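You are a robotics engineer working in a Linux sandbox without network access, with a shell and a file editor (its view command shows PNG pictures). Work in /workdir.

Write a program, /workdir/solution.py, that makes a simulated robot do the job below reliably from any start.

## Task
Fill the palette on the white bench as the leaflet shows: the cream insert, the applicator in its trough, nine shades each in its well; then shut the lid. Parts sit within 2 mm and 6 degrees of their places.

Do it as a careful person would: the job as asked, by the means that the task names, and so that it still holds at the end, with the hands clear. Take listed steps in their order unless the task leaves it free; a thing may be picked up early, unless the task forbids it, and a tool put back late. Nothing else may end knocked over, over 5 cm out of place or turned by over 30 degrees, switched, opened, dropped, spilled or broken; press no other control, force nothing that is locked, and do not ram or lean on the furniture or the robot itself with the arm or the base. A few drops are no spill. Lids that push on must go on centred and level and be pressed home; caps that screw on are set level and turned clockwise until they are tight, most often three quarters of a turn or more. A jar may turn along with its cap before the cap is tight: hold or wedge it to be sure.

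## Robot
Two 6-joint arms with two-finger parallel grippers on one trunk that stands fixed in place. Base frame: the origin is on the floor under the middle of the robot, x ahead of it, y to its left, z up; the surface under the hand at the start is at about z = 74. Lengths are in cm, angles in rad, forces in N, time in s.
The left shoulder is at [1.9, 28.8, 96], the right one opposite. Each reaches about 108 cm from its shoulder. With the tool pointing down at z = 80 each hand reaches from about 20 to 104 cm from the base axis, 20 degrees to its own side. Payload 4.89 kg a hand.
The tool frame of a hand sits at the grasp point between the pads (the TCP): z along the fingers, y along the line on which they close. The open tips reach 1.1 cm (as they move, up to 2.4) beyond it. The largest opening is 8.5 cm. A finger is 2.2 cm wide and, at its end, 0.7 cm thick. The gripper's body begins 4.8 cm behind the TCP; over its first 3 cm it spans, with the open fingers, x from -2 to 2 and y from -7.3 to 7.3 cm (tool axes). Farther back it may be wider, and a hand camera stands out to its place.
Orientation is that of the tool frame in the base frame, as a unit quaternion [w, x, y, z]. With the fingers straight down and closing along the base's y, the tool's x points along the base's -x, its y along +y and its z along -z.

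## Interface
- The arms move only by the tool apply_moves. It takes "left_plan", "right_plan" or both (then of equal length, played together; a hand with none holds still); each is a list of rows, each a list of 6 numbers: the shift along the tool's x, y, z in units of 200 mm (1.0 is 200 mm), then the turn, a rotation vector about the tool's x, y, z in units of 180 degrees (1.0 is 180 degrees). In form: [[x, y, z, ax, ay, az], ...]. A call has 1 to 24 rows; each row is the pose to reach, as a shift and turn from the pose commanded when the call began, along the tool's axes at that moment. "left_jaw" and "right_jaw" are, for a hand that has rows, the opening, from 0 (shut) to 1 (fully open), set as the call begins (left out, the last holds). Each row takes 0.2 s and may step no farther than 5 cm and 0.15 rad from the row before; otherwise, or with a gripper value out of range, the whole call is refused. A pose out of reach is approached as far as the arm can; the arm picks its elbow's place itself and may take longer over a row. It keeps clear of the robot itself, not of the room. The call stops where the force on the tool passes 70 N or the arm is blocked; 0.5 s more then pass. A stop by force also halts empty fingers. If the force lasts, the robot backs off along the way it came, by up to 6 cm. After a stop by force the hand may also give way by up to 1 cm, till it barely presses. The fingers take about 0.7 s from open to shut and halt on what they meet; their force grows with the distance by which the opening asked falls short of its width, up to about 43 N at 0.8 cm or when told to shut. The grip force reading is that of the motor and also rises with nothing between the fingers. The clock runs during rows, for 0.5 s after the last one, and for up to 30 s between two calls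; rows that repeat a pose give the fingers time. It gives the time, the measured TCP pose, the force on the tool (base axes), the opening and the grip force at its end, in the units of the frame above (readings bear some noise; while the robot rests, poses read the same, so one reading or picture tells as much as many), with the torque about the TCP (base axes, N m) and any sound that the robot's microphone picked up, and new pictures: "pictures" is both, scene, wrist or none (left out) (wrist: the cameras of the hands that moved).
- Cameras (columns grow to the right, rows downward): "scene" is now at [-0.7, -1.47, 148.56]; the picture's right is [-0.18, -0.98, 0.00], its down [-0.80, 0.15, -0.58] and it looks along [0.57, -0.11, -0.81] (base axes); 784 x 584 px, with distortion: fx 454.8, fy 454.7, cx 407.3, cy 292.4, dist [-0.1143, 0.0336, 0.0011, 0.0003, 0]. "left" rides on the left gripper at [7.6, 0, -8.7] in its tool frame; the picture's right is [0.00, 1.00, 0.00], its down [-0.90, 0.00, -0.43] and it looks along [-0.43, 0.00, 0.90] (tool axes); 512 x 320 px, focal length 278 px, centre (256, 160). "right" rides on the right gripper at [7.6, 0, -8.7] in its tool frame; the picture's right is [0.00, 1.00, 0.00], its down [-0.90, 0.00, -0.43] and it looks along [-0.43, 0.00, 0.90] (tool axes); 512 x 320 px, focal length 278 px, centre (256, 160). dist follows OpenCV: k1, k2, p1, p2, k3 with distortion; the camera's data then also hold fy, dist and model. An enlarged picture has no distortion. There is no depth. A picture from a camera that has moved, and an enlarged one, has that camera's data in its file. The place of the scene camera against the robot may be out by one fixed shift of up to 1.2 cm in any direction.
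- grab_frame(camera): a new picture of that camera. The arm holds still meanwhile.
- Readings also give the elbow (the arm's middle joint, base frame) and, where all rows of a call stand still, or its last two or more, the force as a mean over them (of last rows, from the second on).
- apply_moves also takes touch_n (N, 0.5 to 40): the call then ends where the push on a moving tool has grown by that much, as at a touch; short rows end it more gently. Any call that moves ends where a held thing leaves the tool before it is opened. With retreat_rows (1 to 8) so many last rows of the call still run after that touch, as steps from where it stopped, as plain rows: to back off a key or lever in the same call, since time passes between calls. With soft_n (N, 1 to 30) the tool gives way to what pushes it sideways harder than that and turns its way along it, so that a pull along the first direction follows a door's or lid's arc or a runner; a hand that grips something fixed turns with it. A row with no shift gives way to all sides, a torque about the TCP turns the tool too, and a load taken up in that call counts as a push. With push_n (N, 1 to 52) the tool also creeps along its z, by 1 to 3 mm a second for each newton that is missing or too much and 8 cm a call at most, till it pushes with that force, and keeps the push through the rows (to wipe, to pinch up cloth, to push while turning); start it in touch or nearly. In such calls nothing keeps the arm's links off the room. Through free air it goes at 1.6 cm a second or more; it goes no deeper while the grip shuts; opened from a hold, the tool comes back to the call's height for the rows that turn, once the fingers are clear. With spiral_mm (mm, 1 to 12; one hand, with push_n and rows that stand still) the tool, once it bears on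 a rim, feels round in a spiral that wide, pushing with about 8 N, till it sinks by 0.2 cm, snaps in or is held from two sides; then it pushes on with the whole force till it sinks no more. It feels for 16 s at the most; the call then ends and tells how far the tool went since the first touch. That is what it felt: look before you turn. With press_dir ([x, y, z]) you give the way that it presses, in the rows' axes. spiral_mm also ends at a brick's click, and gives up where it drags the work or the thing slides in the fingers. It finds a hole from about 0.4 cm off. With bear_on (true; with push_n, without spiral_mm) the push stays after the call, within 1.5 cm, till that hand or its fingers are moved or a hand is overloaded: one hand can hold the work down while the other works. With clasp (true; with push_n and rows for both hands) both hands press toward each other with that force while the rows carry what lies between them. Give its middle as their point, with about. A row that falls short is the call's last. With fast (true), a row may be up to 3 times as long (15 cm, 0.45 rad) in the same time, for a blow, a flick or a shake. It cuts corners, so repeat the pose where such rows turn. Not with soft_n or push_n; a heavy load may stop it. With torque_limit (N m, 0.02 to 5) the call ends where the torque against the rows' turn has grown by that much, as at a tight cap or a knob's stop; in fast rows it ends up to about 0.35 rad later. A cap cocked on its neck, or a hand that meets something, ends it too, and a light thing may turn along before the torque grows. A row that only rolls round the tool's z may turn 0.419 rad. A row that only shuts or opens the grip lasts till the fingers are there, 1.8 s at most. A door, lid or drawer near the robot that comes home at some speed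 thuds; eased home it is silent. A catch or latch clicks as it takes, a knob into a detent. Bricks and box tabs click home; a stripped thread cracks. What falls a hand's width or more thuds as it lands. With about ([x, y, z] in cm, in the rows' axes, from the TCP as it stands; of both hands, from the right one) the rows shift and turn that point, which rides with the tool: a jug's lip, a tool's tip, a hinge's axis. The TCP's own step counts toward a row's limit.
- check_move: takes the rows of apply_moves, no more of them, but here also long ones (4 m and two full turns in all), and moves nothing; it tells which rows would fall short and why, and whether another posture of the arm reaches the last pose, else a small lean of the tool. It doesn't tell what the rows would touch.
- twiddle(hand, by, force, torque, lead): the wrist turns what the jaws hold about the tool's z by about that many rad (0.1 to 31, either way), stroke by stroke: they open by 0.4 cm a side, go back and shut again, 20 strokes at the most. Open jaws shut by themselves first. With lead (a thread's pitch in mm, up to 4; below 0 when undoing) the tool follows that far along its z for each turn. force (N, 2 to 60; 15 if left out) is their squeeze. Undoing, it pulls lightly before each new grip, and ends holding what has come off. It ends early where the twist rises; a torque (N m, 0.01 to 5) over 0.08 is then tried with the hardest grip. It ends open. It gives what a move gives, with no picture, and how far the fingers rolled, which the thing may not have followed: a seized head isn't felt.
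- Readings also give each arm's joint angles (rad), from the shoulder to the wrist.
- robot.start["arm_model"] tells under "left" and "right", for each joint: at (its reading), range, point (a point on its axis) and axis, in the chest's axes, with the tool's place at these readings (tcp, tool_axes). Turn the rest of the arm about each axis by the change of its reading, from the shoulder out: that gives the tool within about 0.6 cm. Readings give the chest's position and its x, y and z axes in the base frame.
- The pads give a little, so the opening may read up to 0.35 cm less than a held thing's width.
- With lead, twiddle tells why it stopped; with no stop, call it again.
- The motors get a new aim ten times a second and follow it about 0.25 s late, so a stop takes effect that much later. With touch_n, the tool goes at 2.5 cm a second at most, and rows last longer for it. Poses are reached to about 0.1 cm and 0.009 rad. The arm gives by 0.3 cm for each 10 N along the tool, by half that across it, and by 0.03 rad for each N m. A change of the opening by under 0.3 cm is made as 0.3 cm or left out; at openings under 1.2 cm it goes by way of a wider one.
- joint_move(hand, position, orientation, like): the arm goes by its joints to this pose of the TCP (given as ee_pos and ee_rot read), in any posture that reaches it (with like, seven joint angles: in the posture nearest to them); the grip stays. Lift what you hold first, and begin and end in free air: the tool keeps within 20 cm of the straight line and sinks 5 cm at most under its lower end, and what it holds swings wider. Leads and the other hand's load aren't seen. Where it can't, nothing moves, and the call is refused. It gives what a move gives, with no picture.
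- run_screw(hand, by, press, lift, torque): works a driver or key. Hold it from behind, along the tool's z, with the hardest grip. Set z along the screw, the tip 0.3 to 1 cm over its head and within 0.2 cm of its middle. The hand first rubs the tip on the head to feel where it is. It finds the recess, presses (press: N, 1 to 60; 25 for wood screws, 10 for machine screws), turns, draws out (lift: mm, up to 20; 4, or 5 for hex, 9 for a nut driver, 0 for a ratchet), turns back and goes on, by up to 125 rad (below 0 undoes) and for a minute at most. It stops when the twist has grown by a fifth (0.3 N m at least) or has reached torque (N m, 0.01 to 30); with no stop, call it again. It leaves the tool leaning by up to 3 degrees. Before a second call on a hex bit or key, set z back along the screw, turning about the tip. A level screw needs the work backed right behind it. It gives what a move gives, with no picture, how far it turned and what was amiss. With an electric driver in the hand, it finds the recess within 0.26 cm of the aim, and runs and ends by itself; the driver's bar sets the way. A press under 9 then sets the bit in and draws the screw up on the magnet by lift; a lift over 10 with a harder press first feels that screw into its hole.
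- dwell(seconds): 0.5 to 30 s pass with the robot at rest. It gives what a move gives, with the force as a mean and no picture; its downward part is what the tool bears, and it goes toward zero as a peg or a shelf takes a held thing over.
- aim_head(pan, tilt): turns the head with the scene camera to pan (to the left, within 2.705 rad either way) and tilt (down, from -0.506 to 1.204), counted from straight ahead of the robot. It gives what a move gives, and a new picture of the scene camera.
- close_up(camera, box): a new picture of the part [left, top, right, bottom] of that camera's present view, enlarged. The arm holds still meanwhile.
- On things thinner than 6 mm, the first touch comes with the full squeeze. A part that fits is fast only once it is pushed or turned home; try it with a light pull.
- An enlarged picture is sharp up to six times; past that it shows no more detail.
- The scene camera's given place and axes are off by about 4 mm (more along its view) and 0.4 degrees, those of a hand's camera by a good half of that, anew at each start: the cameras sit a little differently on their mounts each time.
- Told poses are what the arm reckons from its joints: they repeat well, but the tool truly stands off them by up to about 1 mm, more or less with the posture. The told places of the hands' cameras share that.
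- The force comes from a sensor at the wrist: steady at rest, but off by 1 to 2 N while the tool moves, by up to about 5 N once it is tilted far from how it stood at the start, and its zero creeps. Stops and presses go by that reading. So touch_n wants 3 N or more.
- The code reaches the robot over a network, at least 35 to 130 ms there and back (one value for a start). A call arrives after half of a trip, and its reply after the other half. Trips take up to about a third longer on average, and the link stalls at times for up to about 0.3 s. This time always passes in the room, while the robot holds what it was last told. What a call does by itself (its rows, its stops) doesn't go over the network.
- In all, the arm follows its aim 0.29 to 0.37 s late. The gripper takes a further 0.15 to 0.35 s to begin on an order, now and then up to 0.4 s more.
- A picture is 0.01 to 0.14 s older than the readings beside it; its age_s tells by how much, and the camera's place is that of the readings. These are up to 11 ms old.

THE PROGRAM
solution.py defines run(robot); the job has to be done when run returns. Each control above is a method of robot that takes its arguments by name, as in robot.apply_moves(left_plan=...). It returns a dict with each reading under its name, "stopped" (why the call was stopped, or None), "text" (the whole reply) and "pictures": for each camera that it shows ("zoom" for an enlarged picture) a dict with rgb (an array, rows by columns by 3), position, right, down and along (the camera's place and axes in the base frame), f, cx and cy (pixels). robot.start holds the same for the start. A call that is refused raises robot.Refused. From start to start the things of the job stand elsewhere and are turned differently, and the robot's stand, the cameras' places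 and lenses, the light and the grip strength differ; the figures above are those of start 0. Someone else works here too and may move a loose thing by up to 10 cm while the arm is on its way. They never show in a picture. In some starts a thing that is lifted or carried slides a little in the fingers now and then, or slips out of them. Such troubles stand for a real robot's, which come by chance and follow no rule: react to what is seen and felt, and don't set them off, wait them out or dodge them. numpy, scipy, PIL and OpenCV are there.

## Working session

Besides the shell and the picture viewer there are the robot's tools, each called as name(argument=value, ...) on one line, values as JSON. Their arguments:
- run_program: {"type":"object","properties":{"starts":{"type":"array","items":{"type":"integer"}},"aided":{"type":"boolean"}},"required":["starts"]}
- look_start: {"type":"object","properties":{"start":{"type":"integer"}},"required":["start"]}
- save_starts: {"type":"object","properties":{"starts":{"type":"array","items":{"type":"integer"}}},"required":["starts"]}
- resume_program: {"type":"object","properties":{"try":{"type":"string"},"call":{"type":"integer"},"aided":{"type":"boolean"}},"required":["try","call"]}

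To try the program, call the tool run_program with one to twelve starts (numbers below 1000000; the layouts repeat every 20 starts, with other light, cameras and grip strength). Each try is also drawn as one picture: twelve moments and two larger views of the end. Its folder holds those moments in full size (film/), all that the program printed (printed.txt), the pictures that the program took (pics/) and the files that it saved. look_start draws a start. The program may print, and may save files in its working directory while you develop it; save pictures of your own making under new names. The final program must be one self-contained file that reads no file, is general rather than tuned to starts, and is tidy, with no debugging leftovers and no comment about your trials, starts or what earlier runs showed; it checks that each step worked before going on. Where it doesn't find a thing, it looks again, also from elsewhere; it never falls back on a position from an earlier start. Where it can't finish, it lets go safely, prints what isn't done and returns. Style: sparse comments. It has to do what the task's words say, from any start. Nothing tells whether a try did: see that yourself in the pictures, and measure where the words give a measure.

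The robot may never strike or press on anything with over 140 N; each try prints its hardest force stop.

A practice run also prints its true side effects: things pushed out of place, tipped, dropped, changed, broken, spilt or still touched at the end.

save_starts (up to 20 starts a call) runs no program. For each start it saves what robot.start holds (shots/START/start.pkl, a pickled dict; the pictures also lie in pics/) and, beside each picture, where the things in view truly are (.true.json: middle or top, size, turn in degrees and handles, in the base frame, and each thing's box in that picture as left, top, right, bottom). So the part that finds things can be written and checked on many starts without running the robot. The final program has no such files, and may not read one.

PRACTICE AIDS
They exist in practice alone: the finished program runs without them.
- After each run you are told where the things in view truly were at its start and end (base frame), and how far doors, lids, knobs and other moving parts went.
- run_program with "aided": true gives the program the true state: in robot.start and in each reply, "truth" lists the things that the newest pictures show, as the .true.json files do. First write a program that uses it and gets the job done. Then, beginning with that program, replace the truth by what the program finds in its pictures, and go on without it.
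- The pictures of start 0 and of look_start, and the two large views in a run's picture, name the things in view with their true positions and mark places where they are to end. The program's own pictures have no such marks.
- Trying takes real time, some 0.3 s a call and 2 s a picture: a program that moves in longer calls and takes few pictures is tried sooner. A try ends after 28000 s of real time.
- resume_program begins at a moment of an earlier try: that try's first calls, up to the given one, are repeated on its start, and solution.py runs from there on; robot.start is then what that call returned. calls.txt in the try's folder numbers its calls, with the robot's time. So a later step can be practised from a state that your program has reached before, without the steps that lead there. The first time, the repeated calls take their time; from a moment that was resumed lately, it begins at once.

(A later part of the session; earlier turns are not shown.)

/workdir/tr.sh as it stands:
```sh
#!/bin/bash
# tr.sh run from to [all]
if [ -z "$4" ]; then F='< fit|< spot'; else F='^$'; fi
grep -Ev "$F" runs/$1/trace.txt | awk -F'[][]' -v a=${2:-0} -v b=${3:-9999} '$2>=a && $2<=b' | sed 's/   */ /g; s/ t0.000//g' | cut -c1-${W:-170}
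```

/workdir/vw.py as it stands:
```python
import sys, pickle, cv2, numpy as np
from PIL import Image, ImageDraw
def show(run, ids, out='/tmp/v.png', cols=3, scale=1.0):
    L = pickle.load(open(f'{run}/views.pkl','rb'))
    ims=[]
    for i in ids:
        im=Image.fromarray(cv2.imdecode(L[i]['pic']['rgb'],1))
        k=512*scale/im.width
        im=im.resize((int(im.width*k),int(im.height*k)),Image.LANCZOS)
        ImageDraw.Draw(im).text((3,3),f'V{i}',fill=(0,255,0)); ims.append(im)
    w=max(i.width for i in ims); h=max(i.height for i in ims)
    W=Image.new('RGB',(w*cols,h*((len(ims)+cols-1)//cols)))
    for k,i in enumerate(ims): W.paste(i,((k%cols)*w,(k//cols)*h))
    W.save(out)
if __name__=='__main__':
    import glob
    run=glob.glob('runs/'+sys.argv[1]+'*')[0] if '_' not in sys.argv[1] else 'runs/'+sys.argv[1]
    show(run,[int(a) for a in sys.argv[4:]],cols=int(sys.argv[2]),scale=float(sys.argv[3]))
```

run_program(starts=[0,2,3,9], aided=true)

```text
start 0: the program ran to its end; ended at 536 s after 287 calls; force stops 0; side effects: none; picture: runs/014_start0/film.png
truly, at the start (base frame, cm): papaya palette middle [48.0, -8.3, 74.6], turned -127.0 degrees; nine well insert middle [59.9, -35.1, 75.4], turned -90.0 degrees; square ivory matte pan middle [42.1, 27.3, 75.5], turned -85.0 degrees; round peach metallic pan middle [50.5, -35.1, 75.5], turned -90.0 degrees; square lemon shimmer pan middle [44.5, -28.3, 75.5], turned -90.0 degrees; square pink metallic pan middle [49.2, 14.3, 75.5], turned -85.0 degrees; round coral red matte pan middle [42.7, 20.6, 75.5], turned -85.0 degrees; square marigold satin pan middle [44.4, -41.9, 75.5], turned -90.0 degrees; square lilac matte pan middle [48.1, 27.8, 75.5], turned -85.0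 degrees; round berry glitter pan middle [50.5, -28.3, 75.5], turned -90.0 degrees; round cocoa satin pan middle [43.2, 13.8, 75.5], turned -85.0 degrees; sponge applicator middle [58.3, 21.8, 75.6], turned -175.0 degrees; square lagoon matte pan middle [50.4, -41.9, 75.5], turned -90.0 degrees; square fern shimmer pan middle [48.6, 21.0, 75.5], turned -85.0 degrees; left eyeshadow tray middle [52.2, 21.3, 74.8], turned -85.0 degrees; right eyeshadow tray middle [54.1, -35.1, 74.6], turned -90.0 degrees
truly, at the end (base frame, cm): papaya palette middle [48.5, -8.0, 74.6], turned -124.0 degrees; nine well insert middle [49.4, -8.5, 74.9], turned 146.0 degrees; square ivory matte pan middle [54.2, -7.5, 74.9], turned -124.0 degrees; round peach metallic pan middle [50.5, -35.1, 75.5], turned -90.0 degrees; square lemon shimmer pan middle [44.5, -28.3, 75.5], turned -90.0 degrees; square pink metallic pan middle [49.2, 14.3, 75.5], turned -85.0 degrees; round coral red matte pan middle [42.7, 20.6, 75.5], turned -85.0 degrees; square marigold satin pan middle [44.4, -41.9, 75.5], turned -90.0 degrees; square lilac matte pan middle [48.1, 27.8, 75.5], turned -85.0 degrees; round berry glitter pan middle [50.5, -28.3, 75.5], turned -90.0 degrees; round cocoa satin pan middle [43.2, 13.8, 75.5], turned -85.0 degrees; sponge applicator middle [43.6, -4.8, 74.7], turned -35.0 degrees; square lagoon matte pan middle [50.4, -41.9, 75.5], turned -90.0 degrees; right eyeshadow tray middle [54.1, -35.1, 74.6], turned -90.0 degrees; round cobalt metallic pan middle [44.5, -35.1, 75.5], turned -90.0 degrees
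truly, parts that move: papaya palette lid turns from 0 (shut) to 140 (open) degrees: 140 at the start, 140 to 140 on the way, 140 at the end
Stopped: the ivory can't be picked up. Not done: ivory, peach, lemon, pink, coral, marigold, lilac, berry, cocoa, lid.

start 2: the program ran to its end; ended at 806 s after 449 calls; force stops 0; side effects: none; picture: runs/014_start2/film.png
truly, at the start (base frame, cm): papaya palette middle [70.0, -5.7, 74.6], turned -154.0 degrees; nine well insert middle [73.1, -32.1, 75.4], turned -83.0 degrees; square ivory matte pan middle [56.5, 29.0, 75.5], turned -83.0 degrees; round peach metallic pan middle [63.8, -33.3, 75.5], turned -83.0 degrees; square lemon shimmer pan middle [57.0, -27.3, 75.5], turned -83.0 degrees; square pink metallic pan middle [64.1, 16.2, 75.5], turned -83.0 degrees; round coral red matte pan middle [57.3, 22.2, 75.5], turned -83.0 degrees; square marigold satin pan middle [58.7, -40.8, 75.5], turned -83.0 degrees; square lilac matte pan middle [62.4, 29.7, 75.5], turned -83.0 degrees; round berry glitter pan middle [63.0, -26.5, 75.5], turned -83.0 degrees; round cocoa satin pan middle [58.1, 15.5, 75.5], turned -83.0 degrees; sponge applicator middle [72.8, 24.1, 75.6], turned -173.0 degrees; square lagoon matte pan middle [64.7, -40.0, 75.5], turned -83.0 degrees; right eyeshadow tray middle [67.4, -32.8, 74.6], turned -83.0 degrees; round cobalt metallic pan middle [57.9, -34.1, 75.5], turned -83.0 degrees; papaya palette lid middle [75.7, -17.4, 79.7], turned to 140.0 degrees (shut 0.0, open 140.0)
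truly, at the end (base frame, cm): papaya palette middle [70.0, -5.7, 74.6], turned -154.0 degrees; nine well insert middle [70.5, -6.6, 74.9], turned -154.0 degrees; square ivory matte pan middle [75.1, -8.1, 74.9], turned -63.0 degrees; round peach metallic pan middle [71.9, -9.6, 74.9], turned -57.0 degrees; square lemon shimmer pan middle [68.9, -11.1, 74.9], turned -64.0 degrees; square pink metallic pan middle [73.6, -5.1, 74.9], turned -64.0 degrees; round coral red matte pan middle [70.4, -6.5, 74.9], turned -58.0 degrees; square marigold satin pan middle [67.4, -8.1, 74.9], turned -64.0 degrees; square lilac matte pan middle [72.0, -2.0, 74.9], turned -64.0 degrees; round berry glitter pan middle [69.0, -3.5, 74.9], turned -57.0 degrees; round cocoa satin pan middle [65.9, -5.0, 74.9], turned -58.0 degrees; sponge applicator middle [67.4, -0.5, 74.7], turned -64.0 degrees; square lagoon matte pan middle [64.7, -40.0, 75.5], turned -83.0 degrees; round cobalt metallic pan middle [57.9, -34.1, 75.5], turned -83.0 degrees; right eyeshadow tray middle [67.4, -32.8, 74.6], turned -83.0 degrees
truly, parts that move: papaya palette lid turns from 0 (shut) to 140 (open) degrees: 140 at the start, -0 to 140 on the way, -0 at the end

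start 3: the program ran to its end; ended at 975 s after 531 calls; force stops 0; side effects: none; picture: runs/014_start3/film.png
truly, at the start (base frame, cm): papaya palette middle [50.3, -0.7, 74.6], turned -12.0 degrees; nine well insert middle [59.7, -25.4, 75.4], turned -91.0 degrees; square ivory matte pan middle [46.8, 33.6, 75.5], turned -81.0 degrees; round peach metallic pan middle [50.3, -25.3, 75.5], turned -91.0 degrees; square lemon shimmer pan middle [44.4, -18.4, 75.5], turned -91.0 degrees; square pink metallic pan middle [54.7, 21.1, 75.5], turned -81.0 degrees; round coral red matte pan middle [47.8, 26.9, 75.5], turned -81.0 degrees; square marigold satin pan middle [44.3, -32.0, 75.5], turned -91.0 degrees; square lilac matte pan middle [52.7, 34.5, 75.5], turned -81.0 degrees; round berry glitter pan middle [50.4, -18.5, 75.5], turned -91.0 degrees; round cocoa satin pan middle [48.8, 20.2, 75.5], turned -81.0 degrees; sponge applicator middle [63.3, 29.2, 75.6], turned -171.0 degrees; papaya palette lid middle [52.9, 12.0, 79.7], turned to 140.0 degrees (shut 0.0, open 140.0); square fern shimmer pan middle [53.7, 27.8, 75.5], turned -81.0 degrees; left eyeshadow tray middle [57.3, 28.3, 74.8], turned -81.0 degrees; square lagoon matte pan middle [50.3, -32.1, 75.5], turned -91.0 degrees
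truly, at the end (base frame, cm): papaya palette middle [50.0, -1.7, 74.6], turned -13.0 degrees; nine well insert middle [50.3, -0.7, 74.9], turned 167.0 degrees; square ivory matte pan middle [47.8, 3.5, 74.9], turned -103.0 degrees; round peach metallic pan middle [51.0, 2.6, 74.9], turned -103.0 degrees; square lemon shimmer pan middle [54.3, 1.9, 74.9], turned -103.0 degrees; square pink metallic pan middle [46.9, 0.1, 74.9], turned -13.0 degrees; round coral red matte pan middle [50.3, -0.6, 74.9], turned -95.0 degrees; square marigold satin pan middle [53.5, -1.4, 74.9], turned -103.0 degrees; square lilac matte pan middle [46.2, -3.2, 74.9], turned -103.0 degrees; round berry glitter pan middle [49.5, -4.0, 74.9], turned -102.0 degrees; round cocoa satin pan middle [52.8, -4.7, 74.9], turned -3.0 degrees; sponge applicator middle [48.8, -7.3, 74.7], turned -103.0 degrees; square lagoon matte pan middle [50.3, -32.1, 75.5], turned -91.0 degrees; square fern shimmer pan middle [53.7, 27.8, 75.5], turned -81.0 degrees; left eyeshadow tray middle [57.3, 28.3, 74.8], turned -81.0 degrees; right eyeshadow tray middle [53.9, -25.3, 74.6], turned -91.0 degrees
truly, parts that move: papaya palette lid turns from 0 (shut) to 140 (open) degrees: 140 at the start, -0 to 140 on the way, -0 at the end

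start 9: the program ran to its end; ended at 488 s after 304 calls; force stops 0; side effects: none; picture: runs/014_start9/film.png
truly, at the start (base frame, cm): papaya palette middle [52.7, -10.1, 74.6], turned -13.0 degrees; nine well insert middle [62.1, -35.3, 75.4], turned -92.0 degrees; square ivory matte pan middle [45.5, 22.1, 75.5], turned -88.0 degrees; round peach metallic pan middle [52.7, -35.0, 75.5], turned -92.0 degrees; square lemon shimmer pan middle [46.9, -28.1, 75.5], turned -92.0 degrees; square pink metallic pan middle [52.0, 8.8, 75.5], turned -88.0 degrees; round coral red matte pan middle [45.7, 15.3, 75.5], turned -88.0 degrees; square marigold satin pan middle [46.5, -41.7, 75.5], turned -92.0 degrees; square lilac matte pan middle [51.5, 22.4, 75.5], turned -88.0 degrees; round berry glitter pan middle [52.9, -28.2, 75.5], turned -92.0 degrees; round cocoa satin pan middle [46.0, 8.5, 75.5], turned -88.0 degrees; sponge applicator middle [61.4, 15.9, 75.6], turned -178.0 degrees; square lagoon matte pan middle [52.5, -41.8, 75.5], turned -92.0 degrees; round cobalt metallic pan middle [46.7, -34.9, 75.5], turned -92.0 degrees; papaya palette lid middle [55.5, 2.5, 79.7], turned to 140.0 degrees (shut 0.0, open 140.0); right eyeshadow tray middle [56.3, -35.1, 74.6], turned -92.0 degrees
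truly, at the end (base frame, cm): papaya palette middle [52.5, -10.4, 74.6], turned -13.0 degrees; nine well insert middle [52.8, -9.4, 74.9], turned -104.0 degrees; square ivory matte pan middle [50.3, -5.2, 74.9], turned -104.0 degrees; round peach metallic pan middle [53.6, -6.2, 74.9], turned -103.0 degrees; square lemon shimmer pan middle [56.9, -6.8, 74.9], turned -103.0 degrees; square pink metallic pan middle [52.0, 8.8, 75.5], turned -88.0 degrees; round coral red matte pan middle [45.8, 15.3, 75.5], turned -88.0 degrees; square marigold satin pan middle [45.9, -42.7, 75.5], turned -91.0 degrees; square lilac matte pan middle [51.5, 22.4, 75.5], turned -88.0 degrees; round berry glitter pan middle [52.1, -29.2, 75.5], turned -91.0 degrees; round cocoa satin pan middle [46.0, 8.5, 75.5], turned -88.0 degrees; sponge applicator middle [51.2, -16.0, 74.7], turned -103.0 degrees; square lagoon matte pan middle [51.9, -42.7, 75.5], turned -91.0 degrees; round cobalt metallic pan middle [46.0, -35.9, 75.5], turned -91.0 degrees; right eyeshadow tray middle [55.6, -35.9, 74.6], turned -91.0 degrees
truly, parts that move: papaya palette lid turns from 0 (shut) to 140 (open) degrees: 140 at the start, 140 to 140 on the way, 140 at the end
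Stopped: the pink can't be picked up. Not done: pink, coral, marigold, lilac, berry, cocoa, lid.
```

```bash
cd /workdir; python3 sm.py 014
```

```text
014_start0  inse:g+ appl:g+ ivor:g-Pf-Pf-Pf-Pf-Pf-G!G!G!G!G!G!G!G!
014_start2  inse:g+ appl:g+ ivor:g+ peac:g+ lemo:gf+ pink:g+ cora:g+ mari:g+ lila:g+ berr:g+ coco:g+ OVER:++++-+-++-+-+++ LID:{heard: click@436}+
014_start3 l inse:g+ appl:g+ ivor:gf+ peac:g+ lemo:g+ pink:SlWDg+ cora:g+ mari:g+ lila:g+ berr:g+ coco:g+ OVER:+++++-+++-+++ LID:{heard: click@518}+
014_start9  inse:g[LOST@35]G![LOST@57]G!G!g[LOST@110]+ appl:g+ ivor:g+ peac:g+ lemo:g+ pink:SSSSSSSS
```

```bash
cd /workdir && ./tr.sh 014_start0 | grep -E "check|find_place.*None" | cut -c1-120; ./tr.sh 014_start9 20 125 | grep -vE "feel_down|settle|route|find_place" | cut -c1-150;  ./tr.sh 014_start9 255 275 all | cut -c1-150
```

```text
[60] < check right insert (V20 V21 V22) -> <48.91 -8.96 75.10 y-126.7 t0.002>
[104] < check left applicator (V35 V36 V37) -> <43.29 -4.99 74.72 y-126.8>
[134] < check left ivory (V43 V44 V45) -> <53.32 -8.55 75.23 y53.6 t0.136>
[143] < find_place left V46 ivory -> None
[147] < check left ivory (V47 V48) -> <53.77 -8.03 75.27 y53.7 t0.135>
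[156] < find_place left V49 ivory -> None
[160] < check left ivory (V50 V51) -> <53.79 -8.01 75.28 y53.2 t0.134>
[169] < find_place left V52 ivory -> None
[173] < check left ivory (V53 V54) -> <53.75 -8.07 75.29 y-125.9 t0.040>
[182] < find_place left V55 ivory -> None
[186] < check left ivory (V56 V57) -> <53.82 -7.98 75.25 y52.9 t0.127>
[195] < find_place left V58 ivory -> None
[199] < check left ivory (V59 V60) -> <53.76 -8.07 75.28 y-125.9 t0.037>
[23] < calibrate ((V7 <52.07 -10.00 75.22 y-12.0>) (V8 <52.35 -10.29 75.22 y-12.0>) (V9 <52.07 -9.71 75.22 y-12.0>) (V10 <52.64 -10.00 75.22 y-12.0>))
[23] < prepare -> None
[29] < on_perch right insert V12 <62.02 -35.29 75.59 y88.3 t0.001> -> <61.98 -35.34 75.63 y88.3 t0.001>
[33] jaw 3.65 -> 4.03 18.10 lift 0.70 <62.01 -35.33 77.22 y88.5 t0.002>
[33] < grip right insert <61.98 -35.34 75.63 y88.3 t0.001> 1.54 -> <-0.01 0.00 -1.59 y-0.0 t0.003>
[35] !! stopped in row 10 (right hand): the held thing left the tool; the commanded pose is now the measured one
[36] < put_in right insert <-0.01 0.00 -1.59 y-0.0 t0.003> -> None
[37] jaw 5.20 -> 5.17 0.00 lift 0.30 <56.50 -19.64 79.39 y27.7 t0.004>
[43] < on_perch right insert V14 <57.31 -22.19 75.68 y39.0 t0.068> -> <57.31 -22.19 75.68 y39.0 t0.068>
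[46] < grip right insert <57.31 -22.19 75.68 y39.0 t0.068> -0.89 -> None
[53] < on_perch right insert V16 <57.64 -22.59 75.55 y39.0 t0.096> -> <57.70 -22.63 75.61 y38.4 t0.001>
[57] !! stopped in row 3 (right hand): the held thing left the tool; the commanded pose is now the measured one
[57] jaw 3.65 -> 3.63 0.00 lift 0.50 <57.84 -22.54 77.78 y-51.4 t0.004>
[58] jaw 5.20 -> 5.25 0.00 lift -0.40 <57.84 -22.54 77.78 y-51.4 t0.004>
[58] < grip right insert <57.70 -22.63 75.61 y38.4 t0.001> -0.89 -> None
[65] < on_perch right insert V18 <57.50 -22.71 75.58 y39.1 t0.098> -> <57.57 -22.76 75.62 y38.6>
[69] jaw 3.65 -> 3.63 6.10 lift 9.70 <57.67 -22.74 77.74 y-51.4 t0.004>
[70] jaw 5.20 -> 5.25 0.00 lift 0.40 <57.70 -22.75 77.81 y-51.4 t0.004>
[70] < grip right insert <57.57 -22.76 75.62 y38.6> -0.89 -> None
[77] < on_perch right insert V20 <57.36 -22.87 75.56 y38.6 t0.099> -> <57.42 -22.91 75.61 y37.9 t0.001>
[81] jaw 3.65 -> 3.99 17.90 lift 5.30 <57.50 -22.84 77.59 y-52.0 t0.004>
[81] < grip right insert <57.42 -22.91 75.61 y37.9 t0.001> -0.90 -> <-0.00 0.00 -1.98 y-0.0 t0.004>
[85] < in_hand right V21 insert <-0.00 0.00 -1.98 y-0.0 t0.004> -> <-0.02 0.01 -1.98 y-1.1 t0.066>
[85] TRUE held insert [ 0.067 -0.021 -2.04 ] tilt 6 est <-0.02 0.01 -1.98 y-1.1 t0.066>
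[94] < in_hand right V24 insert <-0.02 0.01 -1.98 y-1.1 t0.066> -> <-0.06 -0.01 -1.97 y-1.1 t0.061>
[94] TRUE held insert [ 0.052 -0.016 -2. ] tilt 5 est <-0.06 -0.01 -1.97 y-1.1 t0.061>
[103] < in_hand right V27 insert <-0.06 -0.01 -1.97 y-1.1 t0.061> -> <-0.04 -0.02 -1.96 y-0.9 t0.060>
[103] TRUE held insert [ 0.071 -0.031 -1.97 ] tilt 5 est <-0.04 -0.02 -1.96 y-0.9 t0.060>
[110] !! stopped in row 4 (right hand): the held thing left the tool; the commanded pose is now the measured one
[111] < put_in right insert <-0.00 0.00 -1.98 y-0.0 t0.004> -> None
[112] jaw 5.20 -> 5.25 0.00 lift -0.10 <52.79 -9.15 79.84 y-11.9 t0.004>
[119] < check right insert (V30 V31 V32) -> <52.76 -9.17 75.10 y-12.9 t0.001>
[119] < is_seated right insert <52.76 -9.17 75.10 y-12.9 t0.001> -> True
[119] < fill -> None
[119] > fill applicator
[120] > prepare left
[122] < measure_palette left -> V33
[125] < touch_front left 0.00 -> 75.15
[255] < feel_down_to right 77.69 0.15 -> False
[260] settle 5 [-0.008 0.018 0.03 -0.004 -0. -0.003]
[261] < fit (V70) <56.73 -6.88 75.96 y-13.1 t0.013> (0.06 0.06 0.01 0.00 0.01 0.02) 0.20 -> (<56.77 -6.88 75.96 y-13.1 t0.014> 0.94)
[261] < in_hand right V70 lemon <0.01 -0.02 -1.70 y-0.3 t0.015> -> <0.05 -0.02 -1.70 y-0.3 t0.016>
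[261] TRUE held lemon [ 0.078 -0.03 -1.685] tilt 0 est <0.05 -0.02 -1.70 y-0.3 t0.016>
[261] < fit (V70) <52.73 -9.45 75.04 y-12.6> (0.15 0.15 0.01 0.00 0.00 0.01) -> (<52.68 -9.39 75.04 y-13.6> 1.00)
[261] < find_place right V70 lemon -> <56.78 -6.89 75.09 y-13.6>
[262] jaw 3.25 -> 3.28 0.00 lift 0.70 <56.73 -6.86 77.66 y-12.7 t0.004>
[262] < put_in right lemon <-0.01 -0.02 -1.70 y0.0 t0.006> -> None
[266] < fit (V71) <52.73 -9.45 75.04 y-12.6> (0.15 0.15 0.01 0.00 0.00 0.01) -> (<52.66 -9.44 75.04 y-13.6> 0.98)
[266] < find_place right V71 lemon -> <56.76 -6.94 75.09 y-13.6>
[268] < fit (V72) <52.73 -9.45 75.04 y-12.6> (0.15 0.15 0.01 0.00 0.00 0.01) -> (<52.67 -9.43 75.04 y-13.6> 1.00)
[268] < find_place right V72 lemon -> <56.77 -6.93 75.10 y-13.6>
[270] < fit (V73) <52.73 -9.45 75.04 y-12.6> (0.15 0.15 0.01 0.00 0.00 0.01) -> (<52.63 -9.42 75.04 y-13.6> 1.00)
[270] < find_place right V73 lemon -> <56.74 -6.91 75.09 y-13.6>
[270] < fit (V71 V72 V73) <56.79 -6.88 75.09 y-12.6> (0.20 0.20 0.30 0.10 0.10 0.05) 0.20 -> (<56.80 -6.84 75.12 y-12.4 t0.004> 1.00)
[270] < check right lemon (V71 V72 V73) -> <56.80 -6.84 75.12 y-12.4 t0.004>
[270] < is_seated right lemon <56.80 -6.84 75.12 y-12.4 t0.004> -> True
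[270] < fill -> None
[270] > fill pink
[273] < spot pink V74 [52. 8.5 75.4] 2.80 () -> None
[273] > search pink left
[275] < spot pink V75 [52. 8.5 75. ] 13 () -> (0.91 <52.20 8.70 75.00 y0.0>)
[275] < search -> None
```

```bash
cd /workdir && python3 vw.py 014_start0 3 0.8 42 43 44 45 46 47 48 49 50; cp /tmp/v.png /tmp/v0.png; python3 vw.py 014_start9 3 0.8 13 14 20 21 22 24 74 75 76;  ./tr.sh 014_start0 122 148 | cut -c1-150
```

```text
[124] settle 4 [-0.001 -0.011 -0.025 0.002 -0.006 0. ]
[125] < in_hand left V42 ivory <0.04 0.04 -1.70 y0.0 t0.032> -> <0.03 0.04 -1.71 y-0.1 t0.039>
[125] TRUE held ivory [ 0.03 0.043 -1.715] tilt 0 est <0.03 0.04 -1.71 y-0.1 t0.039>
[125] < find_place left V42 ivory -> <53.62 -8.20 75.06 y-126.2>
[126] jaw 3.25 -> 3.27 0.00 lift -0.10 <53.56 -8.23 77.69 y-36.6 t0.006>
[126] < put_in left ivory <-0.01 0.04 -1.71 y0.0 t0.006> -> None
[130] < find_place left V43 ivory -> <53.50 -8.30 75.07 y-126.2>
[132] < find_place left V44 ivory -> <53.53 -8.26 75.07 y-126.3>
[134] < find_place left V45 ivory -> <53.49 -8.26 75.07 y-126.3>
[134] < check left ivory (V43 V44 V45) -> <53.32 -8.55 75.23 y53.6 t0.136>
[134] < is_seated left ivory <53.32 -8.55 75.23 y53.6 t0.136> -> False
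[134] > pinch_home left <53.32 -8.55 75.23 y53.6 t0.136> <53.55 -8.25 75.06 y-126.4>
[137] < feel_down_to left 77.61 -> False
[138] jaw 2.20 -> 2.15 0.50 lift 3.30 <53.57 -8.32 77.76 y-36.6 t0.004>
[139] jaw 3.20 -> 3.17 0.00 lift -0.30 <53.56 -8.24 77.59 y-36.6 t0.004>
[139] < pinch_home -> None
[143] < find_place left V46 ivory -> None
[145] < find_place left V47 ivory -> <53.44 -8.32 75.06 y-124.1>
[147] < find_place left V48 ivory -> <53.41 -8.35 75.06 y-124.4>
[147] < check left ivory (V47 V48) -> <53.77 -8.03 75.27 y53.7 t0.135>
[147] < is_seated left ivory <53.77 -8.03 75.27 y53.7 t0.135> -> False
[147] > pinch_home left <53.77 -8.03 75.27 y53.7 t0.135> <53.55 -8.25 75.06 y-126.4>
```

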